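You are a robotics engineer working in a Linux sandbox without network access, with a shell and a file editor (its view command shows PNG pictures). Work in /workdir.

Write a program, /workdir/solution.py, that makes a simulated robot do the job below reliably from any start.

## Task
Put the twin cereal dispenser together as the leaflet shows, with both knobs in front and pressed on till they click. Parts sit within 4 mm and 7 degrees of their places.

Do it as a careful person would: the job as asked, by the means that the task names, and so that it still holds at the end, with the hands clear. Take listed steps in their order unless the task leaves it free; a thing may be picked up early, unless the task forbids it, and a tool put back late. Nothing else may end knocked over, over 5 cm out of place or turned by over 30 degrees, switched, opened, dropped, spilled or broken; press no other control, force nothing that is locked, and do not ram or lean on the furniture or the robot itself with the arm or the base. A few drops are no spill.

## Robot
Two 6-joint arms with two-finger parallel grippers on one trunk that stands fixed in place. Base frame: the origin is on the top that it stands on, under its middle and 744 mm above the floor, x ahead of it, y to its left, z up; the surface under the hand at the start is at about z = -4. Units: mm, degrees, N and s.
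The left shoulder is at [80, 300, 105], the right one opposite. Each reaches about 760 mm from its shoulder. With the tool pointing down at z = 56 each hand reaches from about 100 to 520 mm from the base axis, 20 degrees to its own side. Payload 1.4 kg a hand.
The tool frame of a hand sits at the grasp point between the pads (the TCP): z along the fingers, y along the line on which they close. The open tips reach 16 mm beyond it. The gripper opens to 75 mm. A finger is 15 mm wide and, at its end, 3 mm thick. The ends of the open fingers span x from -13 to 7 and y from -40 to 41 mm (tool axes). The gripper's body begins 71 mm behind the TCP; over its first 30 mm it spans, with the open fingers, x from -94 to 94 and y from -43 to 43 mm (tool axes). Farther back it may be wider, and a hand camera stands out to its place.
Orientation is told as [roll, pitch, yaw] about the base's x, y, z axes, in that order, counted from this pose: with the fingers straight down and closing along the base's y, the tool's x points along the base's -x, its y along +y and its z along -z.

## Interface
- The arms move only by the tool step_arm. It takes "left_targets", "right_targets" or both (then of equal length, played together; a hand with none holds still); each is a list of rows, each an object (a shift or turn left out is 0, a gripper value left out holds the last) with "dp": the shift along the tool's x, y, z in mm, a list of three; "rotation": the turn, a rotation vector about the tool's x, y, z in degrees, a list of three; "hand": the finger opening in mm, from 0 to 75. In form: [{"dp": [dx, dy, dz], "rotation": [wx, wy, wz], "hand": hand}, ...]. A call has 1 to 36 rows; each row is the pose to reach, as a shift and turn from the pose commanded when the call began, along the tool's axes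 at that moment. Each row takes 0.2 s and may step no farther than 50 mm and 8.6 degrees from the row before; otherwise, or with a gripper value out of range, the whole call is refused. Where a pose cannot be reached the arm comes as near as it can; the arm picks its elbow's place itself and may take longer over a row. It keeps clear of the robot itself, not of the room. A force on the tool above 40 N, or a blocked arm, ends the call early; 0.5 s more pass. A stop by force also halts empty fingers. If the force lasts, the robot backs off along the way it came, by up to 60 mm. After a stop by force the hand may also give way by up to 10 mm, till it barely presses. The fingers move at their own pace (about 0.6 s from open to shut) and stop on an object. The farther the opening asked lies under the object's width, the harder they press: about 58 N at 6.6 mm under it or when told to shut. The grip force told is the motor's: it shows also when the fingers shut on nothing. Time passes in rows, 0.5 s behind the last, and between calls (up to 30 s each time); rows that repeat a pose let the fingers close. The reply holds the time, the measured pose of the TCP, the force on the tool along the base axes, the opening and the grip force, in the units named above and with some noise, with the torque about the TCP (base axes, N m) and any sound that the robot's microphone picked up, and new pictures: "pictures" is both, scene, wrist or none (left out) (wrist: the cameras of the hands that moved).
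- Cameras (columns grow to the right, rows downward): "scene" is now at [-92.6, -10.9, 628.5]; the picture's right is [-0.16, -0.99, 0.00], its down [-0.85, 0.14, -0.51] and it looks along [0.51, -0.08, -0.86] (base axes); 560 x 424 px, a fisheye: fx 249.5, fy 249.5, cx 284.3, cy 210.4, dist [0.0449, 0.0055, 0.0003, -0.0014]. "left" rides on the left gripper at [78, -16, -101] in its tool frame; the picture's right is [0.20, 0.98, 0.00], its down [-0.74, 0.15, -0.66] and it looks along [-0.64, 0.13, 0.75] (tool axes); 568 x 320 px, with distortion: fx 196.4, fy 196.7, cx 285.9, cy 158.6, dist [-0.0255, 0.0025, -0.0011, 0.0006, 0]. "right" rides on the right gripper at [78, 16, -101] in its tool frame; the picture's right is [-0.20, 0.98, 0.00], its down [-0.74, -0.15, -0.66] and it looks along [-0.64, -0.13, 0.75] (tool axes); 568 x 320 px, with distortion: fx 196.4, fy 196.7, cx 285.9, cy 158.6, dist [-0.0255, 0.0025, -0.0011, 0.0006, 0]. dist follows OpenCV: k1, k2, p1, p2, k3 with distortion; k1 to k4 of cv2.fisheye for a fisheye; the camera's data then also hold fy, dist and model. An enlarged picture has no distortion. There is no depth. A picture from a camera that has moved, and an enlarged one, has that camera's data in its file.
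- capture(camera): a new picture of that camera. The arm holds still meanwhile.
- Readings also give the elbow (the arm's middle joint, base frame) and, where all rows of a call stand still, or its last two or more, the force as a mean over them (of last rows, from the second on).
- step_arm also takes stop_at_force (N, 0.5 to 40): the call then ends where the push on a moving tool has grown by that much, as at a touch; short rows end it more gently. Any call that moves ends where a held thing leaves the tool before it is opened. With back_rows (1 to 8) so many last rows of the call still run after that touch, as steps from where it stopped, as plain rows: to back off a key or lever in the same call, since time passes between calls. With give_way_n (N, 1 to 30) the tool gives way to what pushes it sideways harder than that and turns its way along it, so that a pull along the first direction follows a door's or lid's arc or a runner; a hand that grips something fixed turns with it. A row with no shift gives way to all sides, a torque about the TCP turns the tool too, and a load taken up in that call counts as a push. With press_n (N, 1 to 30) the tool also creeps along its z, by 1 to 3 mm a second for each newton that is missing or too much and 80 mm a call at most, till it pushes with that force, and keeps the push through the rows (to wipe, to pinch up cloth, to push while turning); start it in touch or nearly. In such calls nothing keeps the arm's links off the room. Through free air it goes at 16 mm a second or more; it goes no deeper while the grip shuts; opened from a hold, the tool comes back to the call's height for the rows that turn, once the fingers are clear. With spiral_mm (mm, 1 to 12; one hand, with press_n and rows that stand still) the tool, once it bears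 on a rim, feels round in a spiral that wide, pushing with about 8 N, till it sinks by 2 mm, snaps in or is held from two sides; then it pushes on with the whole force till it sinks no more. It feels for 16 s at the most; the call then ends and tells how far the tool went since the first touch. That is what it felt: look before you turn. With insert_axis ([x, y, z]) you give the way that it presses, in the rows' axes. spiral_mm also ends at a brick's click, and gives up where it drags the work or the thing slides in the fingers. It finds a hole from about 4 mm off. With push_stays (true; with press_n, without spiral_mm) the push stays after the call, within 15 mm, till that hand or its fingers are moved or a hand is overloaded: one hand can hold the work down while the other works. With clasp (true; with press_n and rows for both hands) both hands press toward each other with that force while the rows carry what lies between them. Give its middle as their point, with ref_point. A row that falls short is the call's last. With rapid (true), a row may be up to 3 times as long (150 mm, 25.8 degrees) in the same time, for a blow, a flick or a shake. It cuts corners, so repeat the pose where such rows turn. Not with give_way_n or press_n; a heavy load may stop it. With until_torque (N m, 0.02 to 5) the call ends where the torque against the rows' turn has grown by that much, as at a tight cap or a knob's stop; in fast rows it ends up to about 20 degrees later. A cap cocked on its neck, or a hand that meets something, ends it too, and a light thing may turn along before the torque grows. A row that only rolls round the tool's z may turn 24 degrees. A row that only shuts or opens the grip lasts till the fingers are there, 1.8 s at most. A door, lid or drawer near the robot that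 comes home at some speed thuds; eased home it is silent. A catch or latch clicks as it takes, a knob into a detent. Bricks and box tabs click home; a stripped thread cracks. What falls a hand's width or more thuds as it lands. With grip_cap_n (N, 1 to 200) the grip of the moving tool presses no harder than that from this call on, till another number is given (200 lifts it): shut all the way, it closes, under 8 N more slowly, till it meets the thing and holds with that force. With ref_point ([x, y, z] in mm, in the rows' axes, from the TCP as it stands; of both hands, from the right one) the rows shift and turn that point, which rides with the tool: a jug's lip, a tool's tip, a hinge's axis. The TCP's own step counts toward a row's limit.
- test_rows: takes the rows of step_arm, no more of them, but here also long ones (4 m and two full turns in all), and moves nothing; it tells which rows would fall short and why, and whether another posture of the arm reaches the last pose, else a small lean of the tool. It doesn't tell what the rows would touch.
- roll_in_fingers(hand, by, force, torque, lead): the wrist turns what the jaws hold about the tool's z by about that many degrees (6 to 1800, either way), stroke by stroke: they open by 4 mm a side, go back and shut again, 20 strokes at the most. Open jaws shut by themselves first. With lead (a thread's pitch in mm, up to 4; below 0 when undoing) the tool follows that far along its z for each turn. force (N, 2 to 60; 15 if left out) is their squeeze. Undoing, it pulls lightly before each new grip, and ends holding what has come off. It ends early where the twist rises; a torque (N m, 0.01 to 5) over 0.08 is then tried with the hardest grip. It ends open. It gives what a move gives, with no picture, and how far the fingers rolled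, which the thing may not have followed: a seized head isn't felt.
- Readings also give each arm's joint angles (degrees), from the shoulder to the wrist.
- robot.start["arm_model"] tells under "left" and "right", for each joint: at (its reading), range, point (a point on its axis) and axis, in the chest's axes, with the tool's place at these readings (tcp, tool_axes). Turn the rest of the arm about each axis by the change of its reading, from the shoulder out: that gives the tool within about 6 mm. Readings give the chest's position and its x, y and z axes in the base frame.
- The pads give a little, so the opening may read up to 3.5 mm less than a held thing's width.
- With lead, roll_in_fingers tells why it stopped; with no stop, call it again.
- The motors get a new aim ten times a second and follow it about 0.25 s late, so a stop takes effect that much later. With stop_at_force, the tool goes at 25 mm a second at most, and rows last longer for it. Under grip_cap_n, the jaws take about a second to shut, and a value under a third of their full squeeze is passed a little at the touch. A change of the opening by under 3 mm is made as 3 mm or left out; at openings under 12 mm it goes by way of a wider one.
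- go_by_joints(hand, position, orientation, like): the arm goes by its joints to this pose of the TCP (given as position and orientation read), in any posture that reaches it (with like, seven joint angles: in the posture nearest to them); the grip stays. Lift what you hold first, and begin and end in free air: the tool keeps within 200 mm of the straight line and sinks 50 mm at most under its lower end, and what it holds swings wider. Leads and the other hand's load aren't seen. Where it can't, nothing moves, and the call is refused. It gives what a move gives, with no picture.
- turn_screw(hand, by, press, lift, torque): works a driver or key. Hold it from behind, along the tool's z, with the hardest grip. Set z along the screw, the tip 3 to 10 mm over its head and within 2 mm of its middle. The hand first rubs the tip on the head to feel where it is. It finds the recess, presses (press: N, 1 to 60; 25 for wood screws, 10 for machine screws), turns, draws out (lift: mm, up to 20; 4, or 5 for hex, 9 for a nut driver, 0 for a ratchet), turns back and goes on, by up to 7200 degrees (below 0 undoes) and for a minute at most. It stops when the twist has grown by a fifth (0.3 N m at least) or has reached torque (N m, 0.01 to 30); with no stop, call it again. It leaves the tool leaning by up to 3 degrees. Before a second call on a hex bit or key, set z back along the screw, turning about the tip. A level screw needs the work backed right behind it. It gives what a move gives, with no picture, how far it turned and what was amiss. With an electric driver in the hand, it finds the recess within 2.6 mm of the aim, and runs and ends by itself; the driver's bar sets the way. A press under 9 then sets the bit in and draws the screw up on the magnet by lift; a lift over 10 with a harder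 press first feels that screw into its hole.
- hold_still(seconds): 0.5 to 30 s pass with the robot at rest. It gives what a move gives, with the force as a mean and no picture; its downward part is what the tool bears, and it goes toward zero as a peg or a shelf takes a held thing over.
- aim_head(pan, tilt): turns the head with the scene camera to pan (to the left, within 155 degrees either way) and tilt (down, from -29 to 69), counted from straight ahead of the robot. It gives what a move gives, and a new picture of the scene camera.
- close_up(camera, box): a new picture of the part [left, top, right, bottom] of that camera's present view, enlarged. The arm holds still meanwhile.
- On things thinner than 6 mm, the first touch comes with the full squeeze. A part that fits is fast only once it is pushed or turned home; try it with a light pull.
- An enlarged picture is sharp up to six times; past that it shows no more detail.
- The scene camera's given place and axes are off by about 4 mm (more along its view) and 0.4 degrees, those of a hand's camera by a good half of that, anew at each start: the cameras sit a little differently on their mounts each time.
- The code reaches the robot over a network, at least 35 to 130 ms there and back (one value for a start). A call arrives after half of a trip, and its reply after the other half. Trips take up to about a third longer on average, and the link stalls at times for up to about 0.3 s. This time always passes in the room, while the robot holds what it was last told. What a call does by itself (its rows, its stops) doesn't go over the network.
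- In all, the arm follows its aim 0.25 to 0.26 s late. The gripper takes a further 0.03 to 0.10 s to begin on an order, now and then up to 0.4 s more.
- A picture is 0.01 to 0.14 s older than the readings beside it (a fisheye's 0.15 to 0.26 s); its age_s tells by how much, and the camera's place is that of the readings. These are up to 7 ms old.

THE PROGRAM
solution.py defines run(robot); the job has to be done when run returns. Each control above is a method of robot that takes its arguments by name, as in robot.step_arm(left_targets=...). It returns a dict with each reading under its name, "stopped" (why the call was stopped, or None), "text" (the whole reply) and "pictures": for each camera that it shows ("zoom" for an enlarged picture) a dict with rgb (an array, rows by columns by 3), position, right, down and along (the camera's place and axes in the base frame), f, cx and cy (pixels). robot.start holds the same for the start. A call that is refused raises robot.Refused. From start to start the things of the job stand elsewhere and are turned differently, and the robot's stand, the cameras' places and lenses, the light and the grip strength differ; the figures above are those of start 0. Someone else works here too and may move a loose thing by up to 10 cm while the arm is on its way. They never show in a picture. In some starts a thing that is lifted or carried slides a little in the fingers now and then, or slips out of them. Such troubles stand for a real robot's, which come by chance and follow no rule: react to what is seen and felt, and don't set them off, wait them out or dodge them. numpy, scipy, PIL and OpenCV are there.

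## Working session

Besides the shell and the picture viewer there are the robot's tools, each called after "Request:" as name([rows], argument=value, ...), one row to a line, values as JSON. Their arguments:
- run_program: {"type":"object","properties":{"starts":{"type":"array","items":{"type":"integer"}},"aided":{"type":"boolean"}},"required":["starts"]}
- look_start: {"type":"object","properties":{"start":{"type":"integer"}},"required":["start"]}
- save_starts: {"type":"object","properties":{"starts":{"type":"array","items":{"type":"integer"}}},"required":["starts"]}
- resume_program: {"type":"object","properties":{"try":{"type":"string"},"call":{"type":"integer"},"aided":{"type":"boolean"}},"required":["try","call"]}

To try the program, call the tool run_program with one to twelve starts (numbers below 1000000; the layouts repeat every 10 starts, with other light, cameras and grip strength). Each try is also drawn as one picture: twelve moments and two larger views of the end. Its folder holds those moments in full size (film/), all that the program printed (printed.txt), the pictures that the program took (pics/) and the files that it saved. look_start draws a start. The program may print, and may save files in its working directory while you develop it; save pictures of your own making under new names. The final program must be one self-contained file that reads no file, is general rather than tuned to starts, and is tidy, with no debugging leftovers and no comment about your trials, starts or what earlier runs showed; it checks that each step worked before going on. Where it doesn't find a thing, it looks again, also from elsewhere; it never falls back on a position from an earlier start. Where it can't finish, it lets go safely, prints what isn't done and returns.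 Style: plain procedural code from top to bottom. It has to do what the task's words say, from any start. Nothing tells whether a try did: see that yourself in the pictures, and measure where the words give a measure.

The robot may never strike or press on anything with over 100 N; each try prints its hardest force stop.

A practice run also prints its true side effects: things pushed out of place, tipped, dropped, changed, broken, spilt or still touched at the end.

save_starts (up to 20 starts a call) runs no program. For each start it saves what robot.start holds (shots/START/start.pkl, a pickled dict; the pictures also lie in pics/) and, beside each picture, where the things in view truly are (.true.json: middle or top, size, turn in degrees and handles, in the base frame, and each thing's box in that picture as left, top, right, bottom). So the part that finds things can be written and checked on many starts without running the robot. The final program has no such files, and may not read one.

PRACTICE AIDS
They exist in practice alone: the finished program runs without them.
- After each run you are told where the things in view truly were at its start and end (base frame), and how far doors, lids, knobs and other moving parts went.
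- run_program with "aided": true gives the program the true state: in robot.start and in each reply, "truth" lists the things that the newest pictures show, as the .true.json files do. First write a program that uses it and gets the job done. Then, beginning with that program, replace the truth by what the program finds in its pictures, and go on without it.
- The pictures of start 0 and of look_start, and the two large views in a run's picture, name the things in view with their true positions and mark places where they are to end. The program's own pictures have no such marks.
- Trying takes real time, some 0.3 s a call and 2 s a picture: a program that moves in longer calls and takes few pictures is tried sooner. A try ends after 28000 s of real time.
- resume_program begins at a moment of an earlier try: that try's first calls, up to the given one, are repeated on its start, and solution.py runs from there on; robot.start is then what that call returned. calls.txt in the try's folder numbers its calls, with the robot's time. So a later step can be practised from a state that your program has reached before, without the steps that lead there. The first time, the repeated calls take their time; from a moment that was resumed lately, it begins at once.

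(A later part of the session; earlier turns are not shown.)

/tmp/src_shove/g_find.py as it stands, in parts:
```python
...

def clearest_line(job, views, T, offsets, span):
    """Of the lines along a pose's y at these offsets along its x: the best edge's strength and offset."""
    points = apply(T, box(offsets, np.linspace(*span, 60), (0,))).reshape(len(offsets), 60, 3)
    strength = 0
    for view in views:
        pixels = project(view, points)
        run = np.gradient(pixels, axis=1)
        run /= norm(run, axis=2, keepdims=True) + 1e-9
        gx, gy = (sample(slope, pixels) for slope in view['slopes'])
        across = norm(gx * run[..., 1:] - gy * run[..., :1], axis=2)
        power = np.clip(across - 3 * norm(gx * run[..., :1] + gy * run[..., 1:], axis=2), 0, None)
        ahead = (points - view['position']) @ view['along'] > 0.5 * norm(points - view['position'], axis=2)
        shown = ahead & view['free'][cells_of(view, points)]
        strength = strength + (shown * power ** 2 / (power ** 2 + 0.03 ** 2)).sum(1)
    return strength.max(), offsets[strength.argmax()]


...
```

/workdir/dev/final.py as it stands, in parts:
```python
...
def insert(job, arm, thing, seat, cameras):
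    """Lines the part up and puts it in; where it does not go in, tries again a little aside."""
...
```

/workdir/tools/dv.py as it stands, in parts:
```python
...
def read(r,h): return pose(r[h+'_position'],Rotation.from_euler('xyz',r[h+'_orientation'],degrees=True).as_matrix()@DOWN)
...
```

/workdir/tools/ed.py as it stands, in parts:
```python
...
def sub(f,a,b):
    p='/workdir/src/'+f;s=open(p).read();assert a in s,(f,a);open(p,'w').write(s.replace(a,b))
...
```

```bash
cd /workdir; grep -A3 -E ' gap 0 6[3-9]' runs/*/notes.txt | cut -c1-200 | head -40; cat src/c_parts.py; tools/n.sh 033_start141 'line_up|down|short|watching' | grep -E '^63[0-9]|^64' | grep -E 'hopper 0\.[4-9]' | head
```

```text
runs/015_start3/notes.txt:1511 2233s   gap 0 66.70
runs/015_start3/notes.txt-1513 2235s   measure hopper True 0.46 d [ 1.4  0.5  0.6  0.4 -1.2 -0.2] l[ 1.9  0.3  0.4 -0.1  0.2  0.1]
runs/015_start3/notes.txt-1517 2253s   measure hopper True 0.40 d [-0.3 -0.6 -0.4 -0.4  0.1  0.1] l[-0.3  2.3 -2.6  0.4  0.1 -0.4]
runs/015_start3/notes.txt-1519 2258s   glide 2 [ 0.49  0.27 -0.68] sag [-0.09 -0.67 -0.7  -1.59 -1.68  0.07]
--
runs/024_start215/notes.txt:1009 1034s   gap 0 66.70
runs/024_start215/notes.txt-1011 1036s   measure hopper True 0.56 d [-0.1 -0.1 -0.3 -0.5 -0.1 -0.1] r[ 0.7 -0.   0.3  0.1  0.  -0.1]
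runs/024_start215/notes.txt-1014 1048s   measure hopper True 0.47 d [-0.2 -0.  -0.5  0.1  0.2  0.1] r[-2.   0.3  1.6 -0.3 -0.6  0.3]
runs/024_start215/notes.txt-1016 1053s   glide 2 [-0.48  0.84  0.19] sag [ 0.07 -0.6  -0.2   0.61  1.95 -0.09]
--
runs/026_start224/notes.txt:991 1066s   gap 0 66.80
runs/026_start224/notes.txt-993 1068s   measure hopper True 0.46 d [ 3.6 -0.  -0.6  0.  -2.8  0. ] r[0. 0. 0. 0. 0. 0.]
runs/026_start224/notes.txt-996 1086s   measure hopper False 0.26 d [0. 0. 0. 0. 0. 0.]
runs/026_start224/notes.txt-1004 1106s   glide 8 [66.74 -3.98 24.2 ] sag [ 8.66  5.85  4.38  7.48 -8.74  3.31]
--
runs/027_start224/notes.txt:1648 1402s   gap 0 66.80
runs/027_start224/notes.txt-1650 1404s   measure hopper True 0.41 d [ 0.5 -0.1  0.6 -1.  -0.8 -0.1] r[0. 0. 0. 0. 0. 0.]
runs/027_start224/notes.txt-1654 1441s   measure hopper True 0.42 d [-0.5 -0.3 -0.5 -0.1  0.7 -0.2] r[ 7.4 -0.3 -0.4  0.4  0.2 -0.2]
runs/027_start224/notes.txt-1656 1446s   glide 2 [-0.6  -0.01 -0.88] sag [-0.02 -0.82 -0.68 -2.24 -1.    0.16]
--
runs/030_start231/notes.txt:415 988s   gap 0 67.00
runs/030_start231/notes.txt-417 990s   measure hopper True 0.44 d [-0.2  0.  -0.1 -0.3  0.1 -0.3] l[ 0.3  0.2 -0.1 -0.1  0.1  0.1]
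runs/030_start231/notes.txt-421 1012s   measure hopper True 0.39 d [ 3.3  3.  -2.5  2.6 -1.  -0.4] l[ 2.3  0.8  2.6 -0.4  0.7 -0.1]
runs/030_start231/notes.txt-424 1020s   glide 3 [ 0.65  0.41 -1.88] sag [ 0.02 -0.64 -0.59 -1.61 -0.39  0.08]
--
runs/030_start231/notes.txt:785 1212s   gap 0 67.00
runs/030_start231/notes.txt-787 1214s   measure hopper True 0.52 d [ 1.   0.   0.1  0.2 -1.5 -0.3] l[ 0.7  0.2 -0.2 -0.   0.  -0.1]
runs/030_start231/notes.txt-789 1220s   measure hopper True 0.39 d [ 0.4 -0.8  7.6  0.8 -0.   0.2] l[-2.2 -0.5 -1.4  0.4 -0.  -0.6]
runs/030_start231/notes.txt-791 1225s   glide 2 [-0.26 -0.37 -1.62] sag [ 0.18 -0.63 -0.93 -2.01 -0.31  0.13]
--
runs/031_start141/notes.txt:4815 3043s   gap 0 66.60
runs/031_start141/notes.txt-4816 3045s REPLY step_arm stopped in row 7 (right hand): the held thing left the tool; the commanded pose is now the measured one {}
runs/031_start141/notes.txt-4816 3045s SETBACK the right arm stopped: stopped in row 7 (right hand): the held thing left the tool; the commanded pose is now the measured one
runs/031_start141/notes.txt-4818 3049s   gap 12.00 12.10
--
runs/031_start142/notes.txt:2100 989s   gap 0 66.80
runs/031_start142/notes.txt-2102 992s   measure hopper False 0.20 d [0. 0. 0. 0. 0. 0.]
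runs/031_start142/notes.txt-2102 992s   measure hopper True 0.33 d [ 11.2  -2.9 -11.7  -6.4   4.8   2.3] l[ 1.8  0.5 -0.1 -0.1  0.2  0.2]
runs/031_start142/notes.txt-2105 1004s   measure hopper True 0.44 d [ 3.3  2.4 11.   5.6 -0.4 -0.1] l[0. 0. 0. 0. 0. 0.]
--

# ---------------------------------------------------------------- the parts

ROUND = ('wheel', 'knob')
SHELVES = (12.0, 113.0)
HOLES = ((-8.0, 64.5), (-8.0, -64.5))


def stand_bodies():
    (x, y), half, plate = HOLES[0], 24.4, (106, 113)
    bars = [box((x - half, x + half), ys, plate) for ys in ((-126, -y - half), (half - y, y - half), (y + half, 126))]
    return bars + [box((-50.6, x - half), (-126, 126), plate), box((x + half, 75), (-126, 126), plate),
                   box((63, 75), (-124.3, 124.3), (12, 106)), box((-80, 80), (-135, 135), (0, 12))]


def chute_bodies():
    outline = ((5.7, 18.5), (25.9, 18.5), (25.9, 62), (9, 62), (5.7, 55))
    cheek = np.array([[x, y, z] for x in (25.6, 29) for y, z in outline])
    half = [box((-29, 29), (25.9, 29), (18.5, 62)), box((25.6, 29), (-5.7, 5.7), (18.5, 40.2)),
            cheek, cheek * [1, -1, 1]]
    return [body for one in half for body in around(one, 2)] + around(box((-22.9, 20), (20, 22.9), (0, 18.5)), 4)


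def wheel_bodies():
    shaft = along_x(ring(3.6, -51.3), ring(5.05, -49.8), ring(5.05, 32.65))
    return around(box((-23.3, 23.3), (3, 22.8), (-1.4, 1.4)), 6, (1, 0, 0)) + [shaft]


def knob_bodies():
    angles = np.radians([-30, -10, 0, 10, 30])
    lobe = [[x, r * np.cos(a), r * np.sin(a)] for x, radius in ((-12, 17.2), (-10, 19.2), (12, 19.2))
            for a, r in zip(angles, radius - 1.85 * (1 - np.cos(6 * angles)))]
    return around(np.array(lobe + [[-12, -4, 0], [12, -4, 0]]), 6, (1, 0, 0))


def hopper_shape():
    """Clear walls, through which the throat and the coloured band at the top show."""
    funnel = np.vstack([rounded_square(55.3, 5.4, 149.8), rounded_square(55, 5.3, 49.6), rounded_square(32.4, 2, 12.3)])
    collar = np.vstack([rounded_square(32.4, 2, 0), rounded_square(32.4, 2, 12.3)])
    band = around(box((53, 54), (-50, 50), (141.5, 149.3)), 4)
    loops = [rounded_square(55.3, 5.4, 140.9), rounded_square(25.9, 5.4, 8.6)]
    return make_shape([funnel, collar] + band, 4, (0, 1), loops)


def lid_bodies():
    return [np.vstack([rounded_square(56, 6.8, 7), rounded_square(56, 6.8, 10), rounded_square(54, 4.8, 12)]),
            np.vstack([rounded_square(50, 4, 0), rounded_square(50, 4, 7)]),
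            np.vstack([ring(12.8, 12), ring(12.8, 31), ring(10.8, 33)])]


def resting_poses(kind, tilts):
    """The part upright and tilted in these ways, on the table and with its middle over the origin."""
    surfaces = [(SHAPES[kind]['surface'] @ rot(tilt).T, tilt) for tilt in [(0, 0, 0)] + tilts]
    return [pose([*-surface.mean(0)[:2], -surface[:, 2].min()], tilt) for surface, tilt in surfaces]


def turns(count, axis):
    return np.array([pose(turn=np.multiply(axis, 360 * k / count)) for k in range(count)])


SHAPES = {'stand': make_shape(stand_bodies(), 6), 'chute': make_shape(chute_bodies(), 3),
          'wheel': make_shape(wheel_bodies(), 3), 'hopper': hopper_shape(), 'lid': make_shape(lid_bodies(), 4),
          'knob': make_shape(knob_bodies(), 2, (), [along_x(ring(5.6, 12, 16))] * 2)}
TUMBLES = {'chute': [(0, 90, 0), (90, 0, 0), (180, 0, 0)], 'knob': [(0, 90, 0), (0, -90, 0)],
           'hopper': [(0, 90, 0), (180, 0, 0)]}
RESTS = {kind: resting_poses(kind, TUMBLES.get(kind, [])) for kind in SHAPES}
SYMMETRIES = {'stand': turns(1, (0, 0, 1)), 'chute': turns(2, (0, 0, 1)), 'wheel': turns(6, (1, 0, 0)),
              'knob': turns(6, (1, 0, 0)), 'hopper': turns(4, (0, 0, 1)), 'lid': turns(4, (0, 0, 1))}
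637 645s best_fit hopper 0.73 [400. 321. 0.] 2 [0. 0. 1.]
644 645s best_fit hopper 0.60 [397. -252. 55.] -132 [-1. 0. 0.]
```

```bash
cd /workdir; python3 tools/final.py && cp dev/final.py solution.py; wc solution.py; awk 'length>120{print FILENAME": "FNR": "length}' solution.py; python3 -m pyflakes solution.py 2>&1 | head; python3 - <<'E'
import ast,re
s=open('/workdir/solution.py').read();t=ast.parse(s)
names=[n.name for n in t.body if isinstance(n,ast.FunctionDef)]+[x.id for n in t.body if isinstance(n,ast.Assign) for tt in n.targets for x in ast.walk(tt) if isinstance(x,ast.Name)]
used={}
for n in ast.walk(t):
    if isinstance(n,ast.Name) and isinstance(n.ctx,ast.Load): used[n.id]=used.get(n.id,0)+1
print('unused',[n for n in names if n not in used])
import builtins
defined=set(names)|set(dir(builtins))|{n.name for n in t.body if isinstance(n,ast.ClassDef)}
for f in t.body:
    if isinstance(f,ast.FunctionDef):
        loc={a.arg for n in ast.walk(f) if isinstance(n,ast.arguments) for a in n.args+n.kwonlyargs+[x for x in (n.vararg,n.kwarg) if x]}|{n.id for n in ast.walk(f) if isinstance(n,ast.Name) and isinstance(n.ctx,ast.Store)}|{n.name for n in ast.walk(f) if isinstance(n,ast.FunctionDef)}
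        ld={n.id for n in ast.walk(f) if isinstance(n,ast.Name) and isinstance(n.ctx,ast.Load)}
        u=ld-loc-defined-{'np','cv2','itertools','re','Rotation','norm','ConvexHull'}
        if u: print(f.name,'undefined?',u)
        un=loc-ld-{'_',f.name}
        if un: print(f.name,'unused',un)
E
grep -nE 'note\(|checkpoint|truth|pickle|open\(|trial|start[0-9]' solution.py; cat src/a_geom.py
```

```text
 1719 10766 83956 solution.py
python3.13: No module named pyflakes
unused []
clearest_line unused {'job'}
get_ready undefined? {'setback'}
assemble undefined? {'setback'}
run undefined? {'trouble'}
"""Assembles the twin cereal dispenser: chutes, wheels, knobs, hoppers, lids.

Parts are found and measured by fitting their shapes to the edges in the pictures. Each
part is picked up, lined up before its seat by sight, put in, and checked once it is let go.

Units are mm, degrees and N. A pose is a 4 x 4 matrix. Every part has x pointing
from the dispenser's front to its back and z up. A frame is a pose, relative to a
parent frame if it has one, with a shape. A posture is an arm's six true joint angles.
"""
import itertools
import re

import cv2
import numpy as np
from scipy.spatial import ConvexHull
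from scipy.spatial.transform import Rotation

# ---------------------------------------------------------------- geometry

DOWN = np.diag([-1.0, 1.0, -1.0])
norm = np.linalg.norm


def rot(vector):
    return cv2.Rodrigues(np.radians(np.asarray(vector, float)))[0]


def rotvec(matrix):
    return Rotation.from_matrix(matrix[:3, :3]).as_rotvec(degrees=True)


def pose(position=(0, 0, 0), turn=(0, 0, 0)):
    result = np.eye(4)
    result[:3, :3] = turn if np.ndim(turn) == 2 else rot(turn)
    result[:3, 3] = position
    return result


def inv(T):
    return pose(-T[:3, :3].T @ T[:3, 3], T[:3, :3].T)


def apply(T, points):
    return np.asarray(points, float) @ T[:3, :3].T + T[:3, 3]


def offset(A, B):
    """Shift and turn that lead from A to B, in A's axes."""
    D = inv(A) @ B
    return np.r_[D[:3, 3], rotvec(D)]


def moved(T, change):
    return T @ pose(change[:3], change[3:])


def tool_pose(position, heading=0.0, lean=0.0):
    """Fingers down, then leaned to point towards the heading."""
    return pose(position, rot([0, 0, heading]) @ rot([0, -lean, 0]) @ DOWN)


def bearing(vector):
    return np.degrees(np.arctan2(vector[1], vector[0]))
```

```bash
cd /workdir; python3 - <<'E'
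import sys
sys.path.insert(0,'tools')
from ed import *
sub('g_find.py','def clearest_line(job, views,','def clearest_line(views,')
sub('g_find.py','clearest_line(job, views,','clearest_line(views,')
E
python3 tools/final.py && cp dev/final.py solution.py; grep -n -A2 'clearest_line' solution.py; cp -r src /tmp/src_034; cp solution.py /tmp/solution_034.py; free -m
```

```text
839:def clearest_line(views, T, offsets, span):
840-    """Of the lines along a pose's y at these offsets along its x: the best edge's strength and offset."""
841-    points = apply(T, box(offsets, np.linspace(*span, 60), (0,))).reshape(len(offsets), 60, 3)
--
860:    (_, near), heading = max((clearest_line(views, pose(turn=[0, 0, heading]), behind, (-450, 600)), heading)
861-                             for heading in np.arange(-30, 30, 0.4))
862:    right, left = (clearest_line(views, pose(turn=[0, 0, heading + 90]), sign * beside, (-near - 500, -near))[1]
863-                   for sign in (-1, 1))
864-    return pose(turn=[0, 0, heading]), near, right, left
               total        used        free      shared  buff/cache   available
Mem:            3984         415        3395          13         455        3569
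Swap:              0           0           0
```

Request:
run_program(starts=[300,301,302,303,304,305,306,307,308,309])

```text
start 300: the program ran to its end; ended at 1008 s after 723 calls; force stops 0; side effects: none; picture: runs/034_start300/film.png
truly, at the start (base frame, mm): dispenser stand middle [381.0, 75.0, 55.0], turned -99.0 degrees; dispenser chute middle [241.0, 307.0, 30.0], turned -138.0 degrees; paddle wheel middle [259.0, 401.0, 20.0], turned -76.0 degrees; cereal hopper middle [442.0, 312.0, 74.0], turned -94.0 degrees; hopper lid middle [459.0, 490.0, 15.0], turned -101.0 degrees; dispenser chute middle [140.0, 16.0, 30.0], turned -61.0 degrees; paddle wheel middle [222.0, -106.0, 20.0], turned -116.0 degrees; cereal hopper middle [389.0, -148.0, 74.0], turned -110.0 degrees; hopper lid middle [394.0, -343.0, 15.0], turned -85.0 degrees; dispenser knob middle [306.0, 492.0, 15.0], turned -114.0 degrees; dispenser knob middle [233.0, -220.0, 15.0], turned -130.0 degrees; oatmeal box middle [639.0, -340.0, 84.0], turned -102.0 degrees; oatmeal box middle [609.0, -487.0, 84.0], turned -102.0 degrees; cereal dispenser leaflet middle [694.0, 391.0, 131.0], turned -100.0 degrees
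truly, at the end (base frame, mm): dispenser stand middle [382.0, 75.0, 55.0], turned -99.0 degrees; dispenser chute middle [384.0, 140.0, 125.0], turned -99.0 degrees; paddle wheel middle [378.0, 141.0, 139.0], turned -99.0 degrees; cereal hopper middle [385.0, 140.0, 223.0], turned -99.0 degrees; hopper lid middle [385.0, 141.0, 307.0], turned -99.0 degrees; dispenser chute middle [364.0, 13.0, 125.0], turned -99.0 degrees; paddle wheel middle [358.0, 14.0, 139.0], turned -100.0 degrees; cereal hopper middle [365.0, 13.0, 223.0], turned -99.0 degrees; hopper lid middle [364.0, 13.0, 307.0], turned -99.0 degrees; dispenser knob middle [339.0, 147.0, 139.0], turned -99.0 degrees; dispenser knob middle [319.0, 21.0, 139.0], turned -100.0 degrees

start 301: the program ran to its end; ended at 1316 s after 1041 calls; force stops 0; side effects: none; picture: runs/034_start301/film.png
truly, at the start (base frame, mm): dispenser stand middle [370.0, 101.0, 54.0], turned -86.0 degrees; dispenser chute middle [172.0, 202.0, 29.0], turned -105.0 degrees; paddle wheel middle [248.0, 323.0, 19.0], turned -106.0 degrees; cereal hopper middle [398.0, 322.0, 73.0], turned -88.0 degrees; hopper lid middle [380.0, 520.0, 14.0], turned -95.0 degrees; dispenser chute middle [226.0, -50.0, 29.0], turned -79.0 degrees; paddle wheel middle [269.0, -184.0, 19.0], turned -116.0 degrees; cereal hopper middle [451.0, -122.0, 73.0], turned -84.0 degrees; hopper lid middle [517.0, -274.0, 14.0], turned -57.0 degrees; dispenser knob middle [128.0, 442.0, 14.0], turned -88.0 degrees; dispenser knob middle [393.0, -330.0, 14.0], turned -89.0 degrees; cereal dispenser leaflet middle [634.0, 403.0, 131.0], turned -87.0 degrees; oatmeal box middle [733.0, -233.0, 83.0], turned -88.0 degrees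; oatmeal box middle [739.0, -383.0, 83.0], turned -88.0 degrees
truly, at the end (base frame, mm): dispenser stand middle [370.0, 101.0, 54.0], turned -86.0 degrees; dispenser chute middle [359.0, 165.0, 124.0], turned -87.0 degrees; paddle wheel middle [353.0, 165.0, 138.0], turned -87.0 degrees; cereal hopper middle [359.0, 165.0, 222.0], turned -87.0 degrees; hopper lid middle [360.0, 165.0, 306.0], turned -87.0 degrees; dispenser chute middle [367.0, 37.0, 124.0], turned -87.0 degrees; paddle wheel middle [361.0, 37.0, 138.0], turned -87.0 degrees; cereal hopper middle [367.0, 37.0, 222.0], turned -87.0 degrees; hopper lid middle [367.0, 38.0, 306.0], turned -87.0 degrees; dispenser knob middle [313.0, 163.0, 138.0], turned -87.0 degrees; dispenser knob middle [321.0, 35.0, 138.0], turned -87.0 degrees
Trying again: the left arm stopped: out of reach.
Trying again: the hopper does not go in.

start 302: the program ran to its end; ended at 1071 s after 802 calls; force stops 0; side effects: none; picture: runs/034_start302/film.png
truly, at the start (base frame, mm): dispenser stand middle [383.0, 61.0, 52.0], turned -96.0 degrees; dispenser chute middle [233.0, 219.0, 27.0], turned -79.0 degrees; paddle wheel middle [359.0, 329.0, 16.0], turned -69.0 degrees; cereal hopper middle [528.0, 256.0, 71.0], turned -116.0 degrees; hopper lid middle [548.0, 442.0, 12.0], turned -130.0 degrees; dispenser chute middle [189.0, -77.0, 27.0], turned -110.0 degrees; paddle wheel middle [154.0, -149.0, 16.0], turned -103.0 degrees; cereal hopper middle [363.0, -174.0, 71.0], turned -116.0 degrees; hopper lid middle [314.0, -322.0, 12.0], turned -101.0 degrees; dispenser knob middle [350.0, 422.0, 12.0], turned -102.0 degrees; dispenser knob middle [114.0, -204.0, 12.0], turned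 -94.0 degrees; oatmeal box middle [637.0, -375.0, 81.0], turned -105.0 degrees; oatmeal box middle [598.0, -520.0, 81.0], turned -105.0 degrees; cereal dispenser leaflet middle [741.0, 307.0, 128.0], turned -102.0 degrees
truly, at the end (base frame, mm): dispenser stand middle [383.0, 61.0, 52.0], turned -96.0 degrees; dispenser chute middle [383.0, 126.0, 122.0], turned -96.0 degrees; paddle wheel middle [377.0, 126.0, 136.0], turned -97.0 degrees; cereal hopper middle [384.0, 126.0, 220.0], turned -96.0 degrees; hopper lid middle [383.0, 126.0, 304.0], turned -96.0 degrees; dispenser chute middle [369.0, -1.0, 122.0], turned -96.0 degrees; paddle wheel middle [363.0, -1.0, 136.0], turned -96.0 degrees; cereal hopper middle [369.0, -1.0, 220.0], turned -96.0 degrees; hopper lid middle [369.0, -1.0, 304.0], turned -96.0 degrees; dispenser knob middle [337.0, 131.0, 136.0], turned -97.0 degrees; dispenser knob middle [323.0, 3.0, 136.0], turned -96.0 degrees
Trying again: a chute is not where it was.
Trying again: the right arm stopped: stopped in row 8 (right hand): the held thing left the tool; the commanded pose is now the measured one.

start 303: the program ran to its end; ended at 1053 s after 799 calls; force stops 0; side effects: none; picture: runs/034_start303/film.png
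truly, at the start (base frame, mm): dispenser stand middle [412.0, 86.0, 53.0], turned -93.0 degrees; dispenser chute middle [219.0, 258.0, 27.0], turned -70.0 degrees; paddle wheel middle [206.0, 374.0, 17.0], turned -62.0 degrees; cereal hopper middle [428.0, 330.0, 71.0], turned -82.0 degrees; hopper lid middle [411.0, 514.0, 13.0], turned -100.0 degrees; dispenser chute middle [185.0, -42.0, 27.0], turned -92.0 degrees; paddle wheel middle [247.0, -131.0, 17.0], turned -61.0 degrees; cereal hopper middle [390.0, -141.0, 71.0], turned -97.0 degrees; hopper lid middle [440.0, -295.0, 13.0], turned -115.0 degrees; dispenser knob middle [315.0, 370.0, 13.0], turned -84.0 degrees; dispenser knob middle [319.0, -311.0, 13.0], turned -67.0 degrees; oatmeal box middle [704.0, -270.0, 81.0], turned -91.0 degrees; oatmeal box middle [702.0, -420.0, 81.0], turned -91.0 degrees; cereal dispenser leaflet middle [657.0, 467.0, 129.0], turned -94.0 degrees
truly, at the end (base frame, mm): dispenser stand middle [412.0, 86.0, 53.0], turned -93.0 degrees; dispenser chute middle [408.0, 151.0, 122.0], turned -93.0 degrees; paddle wheel middle [402.0, 151.0, 136.0], turned -94.0 degrees; cereal hopper middle [408.0, 151.0, 220.0], turned -93.0 degrees; hopper lid middle [408.0, 151.0, 305.0], turned -93.0 degrees; dispenser chute middle [402.0, 23.0, 122.0], turned -93.0 degrees; paddle wheel middle [396.0, 23.0, 136.0], turned -93.0 degrees; cereal hopper middle [402.0, 23.0, 220.0], turned -92.0 degrees; hopper lid middle [402.0, 23.0, 305.0], turned -92.0 degrees; dispenser knob middle [362.0, 154.0, 136.0], turned -94.0 degrees; dispenser knob middle [356.0, 25.0, 136.0], turned -93.0 degrees

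start 304: the simulator could not run this start; take another

start 305: the program ran to its end; ended at 1110 s after 973 calls; force stops 0; side effects: none; picture: runs/034_start305/film.png
truly, at the start (base frame, mm): dispenser stand middle [399.0, 96.0, 54.0], turned -77.0 degrees; dispenser chute middle [170.0, 224.0, 29.0], turned -108.0 degrees; paddle wheel middle [203.0, 334.0, 19.0], turned -88.0 degrees; cereal hopper middle [390.0, 318.0, 73.0], turned -73.0 degrees; hopper lid middle [359.0, 466.0, 14.0], turned -59.0 degrees; dispenser chute middle [246.0, -1.0, 29.0], turned -104.0 degrees; paddle wheel middle [243.0, -167.0, 19.0], turned -64.0 degrees; cereal hopper middle [450.0, -134.0, 73.0], turned -77.0 degrees; hopper lid middle [529.0, -263.0, 14.0], turned -74.0 degrees; dispenser knob middle [182.0, 461.0, 14.0], turned -92.0 degrees; dispenser knob middle [265.0, -244.0, 14.0], turned -79.0 degrees; cereal dispenser leaflet middle [580.0, 472.0, 130.0], turned -77.0 degrees; oatmeal box middle [763.0, -218.0, 83.0], turned -81.0 degrees; oatmeal box middle [787.0, -366.0, 83.0], turned -81.0 degrees
truly, at the end (base frame, mm): dispenser stand middle [399.0, 96.0, 54.0], turned -77.0 degrees; dispenser chute middle [377.0, 158.0, 124.0], turned -77.0 degrees; paddle wheel middle [371.0, 156.0, 138.0], turned -77.0 degrees; cereal hopper middle [378.0, 157.0, 222.0], turned -76.0 degrees; hopper lid middle [377.0, 158.0, 306.0], turned -76.0 degrees; dispenser chute middle [407.0, 32.0, 124.0], turned -77.0 degrees; paddle wheel middle [401.0, 30.0, 138.0], turned -77.0 degrees; cereal hopper middle [407.0, 33.0, 222.0], turned -77.0 degrees; hopper lid middle [408.0, 33.0, 306.0], turned -77.0 degrees; dispenser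 knob middle [332.0, 147.0, 138.0], turned -77.0 degrees; dispenser knob middle [362.0, 21.0, 138.0], turned -77.0 degrees

start 306: the program ran to its end; ended at 1084 s after 778 calls; force stops 0; side effects: none; picture: runs/034_start306/film.png
truly, at the start (base frame, mm): dispenser stand middle [410.0, 60.0, 51.0], turned -103.0 degrees; dispenser chute middle [289.0, 212.0, 26.0], turned -133.0 degrees; paddle wheel middle [229.0, 370.0, 16.0], turned -110.0 degrees; cereal hopper middle [465.0, 280.0, 70.0], turned -95.0 degrees; hopper lid middle [524.0, 464.0, 11.0], turned -108.0 degrees; dispenser chute middle [186.0, -85.0, 26.0], turned -55.0 degrees; paddle wheel middle [281.0, -162.0, 16.0], turned -124.0 degrees; cereal hopper middle [430.0, -169.0, 70.0], turned -110.0 degrees; hopper lid middle [339.0, -338.0, 11.0], turned -78.0 degrees; dispenser knob middle [381.0, 493.0, 11.0], turned -105.0 degrees; dispenser knob middle [173.0, -264.0, 11.0], turned -98.0 degrees; oatmeal box middle [668.0, -346.0, 80.0], turned -101.0 degrees; oatmeal box middle [639.0, -493.0, 80.0], turned -101.0 degrees; cereal dispenser leaflet middle [700.0, 330.0, 127.0], turned -103.0 degrees
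truly, at the end (base frame, mm): dispenser stand middle [400.0, 88.0, 51.0], turned -102.0 degrees; dispenser chute middle [407.0, 153.0, 121.0], turned -102.0 degrees; paddle wheel middle [401.0, 154.0, 135.0], turned -103.0 degrees; cereal hopper middle [407.0, 153.0, 219.0], turned -102.0 degrees; hopper lid middle [408.0, 153.0, 303.0], turned -102.0 degrees; dispenser chute middle [379.0, 28.0, 121.0], turned -103.0 degrees; paddle wheel middle [373.0, 29.0, 135.0], turned -103.0 degrees; cereal hopper middle [379.0, 28.0, 219.0], turned -103.0 degrees; hopper lid middle [380.0, 28.0, 303.0], turned -103.0 degrees; dispenser knob middle [362.0, 163.0, 135.0], turned -103.0 degrees; dispenser knob middle [334.0, 38.0, 135.0], turned -103.0 degrees
Looking again: the stand is not where it was.
Trying again: the right arm stopped: stopped in row 20 (right hand): the held thing left the tool; the commanded pose is now the measured one.

start 307: the program ran to its end; ended at 991 s after 719 calls; force stops 0; side effects: none; picture: runs/034_start307/film.png
truly, at the start (base frame, mm): dispenser stand middle [382.0, 61.0, 51.0], turned -104.0 degrees; dispenser chute middle [201.0, 240.0, 25.0], turned -132.0 degrees; paddle wheel middle [318.0, 347.0, 15.0], turned -98.0 degrees; cereal hopper middle [446.0, 271.0, 69.0], turned -103.0 degrees; hopper lid middle [475.0, 455.0, 11.0], turned -111.0 degrees; dispenser chute middle [230.0, -123.0, 25.0], turned -50.0 degrees; paddle wheel middle [211.0, -215.0, 15.0], turned -84.0 degrees; cereal hopper middle [430.0, -174.0, 69.0], turned -109.0 degrees; hopper lid middle [394.0, -357.0, 11.0], turned -122.0 degrees; dispenser knob middle [368.0, 426.0, 11.0], turned -92.0 degrees; dispenser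 knob middle [224.0, -306.0, 11.0], turned -125.0 degrees; oatmeal box middle [666.0, -344.0, 79.0], turned -99.0 degrees; oatmeal box middle [643.0, -492.0, 79.0], turned -99.0 degrees
truly, at the end (base frame, mm): dispenser stand middle [382.0, 61.0, 51.0], turned -104.0 degrees; dispenser chute middle [391.0, 126.0, 120.0], turned -104.0 degrees; paddle wheel middle [385.0, 127.0, 134.0], turned -104.0 degrees; cereal hopper middle [392.0, 126.0, 218.0], turned -104.0 degrees; hopper lid middle [392.0, 126.0, 303.0], turned -105.0 degrees; dispenser chute middle [360.0, 2.0, 120.0], turned -104.0 degrees; paddle wheel middle [354.0, 4.0, 134.0], turned -104.0 degrees; cereal hopper middle [359.0, 1.0, 218.0], turned -104.0 degrees; hopper lid middle [359.0, 1.0, 303.0], turned -104.0 degrees; dispenser knob middle [346.0, 137.0, 134.0], turned -104.0 degrees; dispenser knob middle [315.0, 13.0, 134.0], turned -104.0 degrees

start 308: the program ran to its end; ended at 1090 s after 946 calls; force stops 0; side effects: none; picture: runs/034_start308/film.png
truly, at the start (base frame, mm): dispenser stand middle [380.0, 36.0, 56.0], turned -100.0 degrees; dispenser chute middle [357.0, 251.0, 31.0], turned -123.0 degrees; paddle wheel middle [225.0, 333.0, 20.0], turned -94.0 degrees; cereal hopper middle [497.0, 258.0, 75.0], turned -111.0 degrees; hopper lid middle [533.0, 425.0, 16.0], turned -94.0 degrees; dispenser chute middle [323.0, -166.0, 31.0], turned -121.0 degrees; paddle wheel middle [138.0, -113.0, 20.0], turned -115.0 degrees; cereal hopper middle [463.0, -211.0, 75.0], turned -108.0 degrees; hopper lid middle [286.0, -360.0, 16.0], turned -132.0 degrees; dispenser knob middle [425.0, 466.0, 16.0], turned -68.0 degrees; dispenser knob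 middle [233.0, -224.0, 16.0], turned -77.0 degrees; oatmeal box middle [623.0, -393.0, 85.0], turned -105.0 degrees; oatmeal box middle [584.0, -538.0, 85.0], turned -105.0 degrees
truly, at the end (base frame, mm): dispenser stand middle [380.0, 36.0, 56.0], turned -100.0 degrees; dispenser chute middle [384.0, 100.0, 126.0], turned -101.0 degrees; paddle wheel middle [378.0, 101.0, 139.0], turned -101.0 degrees; cereal hopper middle [384.0, 100.0, 224.0], turned -101.0 degrees; hopper lid middle [384.0, 101.0, 308.0], turned -101.0 degrees; dispenser chute middle [362.0, -25.0, 126.0], turned -100.0 degrees; paddle wheel middle [356.0, -23.0, 139.0], turned -100.0 degrees; cereal hopper middle [362.0, -25.0, 224.0], turned -100.0 degrees; hopper lid middle [362.0, -24.0, 308.0], turned -100.0 degrees; dispenser knob middle [338.0, 109.0, 139.0], turned -101.0 degrees; dispenser knob middle [316.0, -16.0, 139.0], turned -100.0 degrees

start 309: the program ran to its end; ended at 1139 s after 1022 calls; force stops 0; side effects: none; picture: runs/034_start309/film.png
truly, at the start (base frame, mm): dispenser stand middle [391.0, 188.0, 56.0], turned -86.0 degrees; dispenser chute middle [161.0, 310.0, 30.0], turned -84.0 degrees; paddle wheel middle [223.0, 415.0, 20.0], turned -69.0 degrees; cereal hopper middle [377.0, 408.0, 74.0], turned -78.0 degrees; hopper lid middle [364.0, 608.0, 16.0], turned -128.0 degrees; dispenser chute middle [127.0, 39.0, 30.0], turned -61.0 degrees; paddle wheel middle [192.0, -97.0, 20.0], turned -89.0 degrees; cereal hopper middle [387.0, -34.0, 74.0], turned -85.0 degrees; hopper lid middle [365.0, -169.0, 16.0], turned -91.0 degrees; dispenser knob middle [188.0, 527.0, 15.0], turned -56.0 degrees; dispenser knob middle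 [266.0, -185.0, 15.0], turned -67.0 degrees; oatmeal box middle [694.0, -302.0, 84.0], turned -87.0 degrees; oatmeal box middle [685.0, -152.0, 84.0], turned -87.0 degrees; cereal dispenser leaflet middle [589.0, 461.0, 132.0], turned -81.0 degrees
truly, at the end (base frame, mm): dispenser stand middle [391.0, 188.0, 56.0], turned -86.0 degrees; dispenser chute middle [379.0, 252.0, 125.0], turned -86.0 degrees; paddle wheel middle [373.0, 252.0, 139.0], turned -86.0 degrees; cereal hopper middle [380.0, 253.0, 223.0], turned -86.0 degrees; hopper lid middle [380.0, 253.0, 308.0], turned -87.0 degrees; dispenser chute middle [388.0, 124.0, 125.0], turned -86.0 degrees; paddle wheel middle [382.0, 124.0, 139.0], turned -86.0 degrees; cereal hopper middle [388.0, 124.0, 223.0], turned -86.0 degrees; hopper lid middle [388.0, 124.0, 308.0], turned -86.0 degrees; dispenser knob middle [333.0, 249.0, 139.0], turned -86.0 degrees; dispenser knob middle [342.0, 121.0, 139.0], turned -86.0 degrees
Trying again: the right arm stopped: stopped in row 6 (right hand): the held thing left the tool; the commanded pose is now the measured one.
Trying again: the left arm stopped: stopped in row 4 (left hand): the held thing left the tool; the commanded pose is now the measured one.
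```

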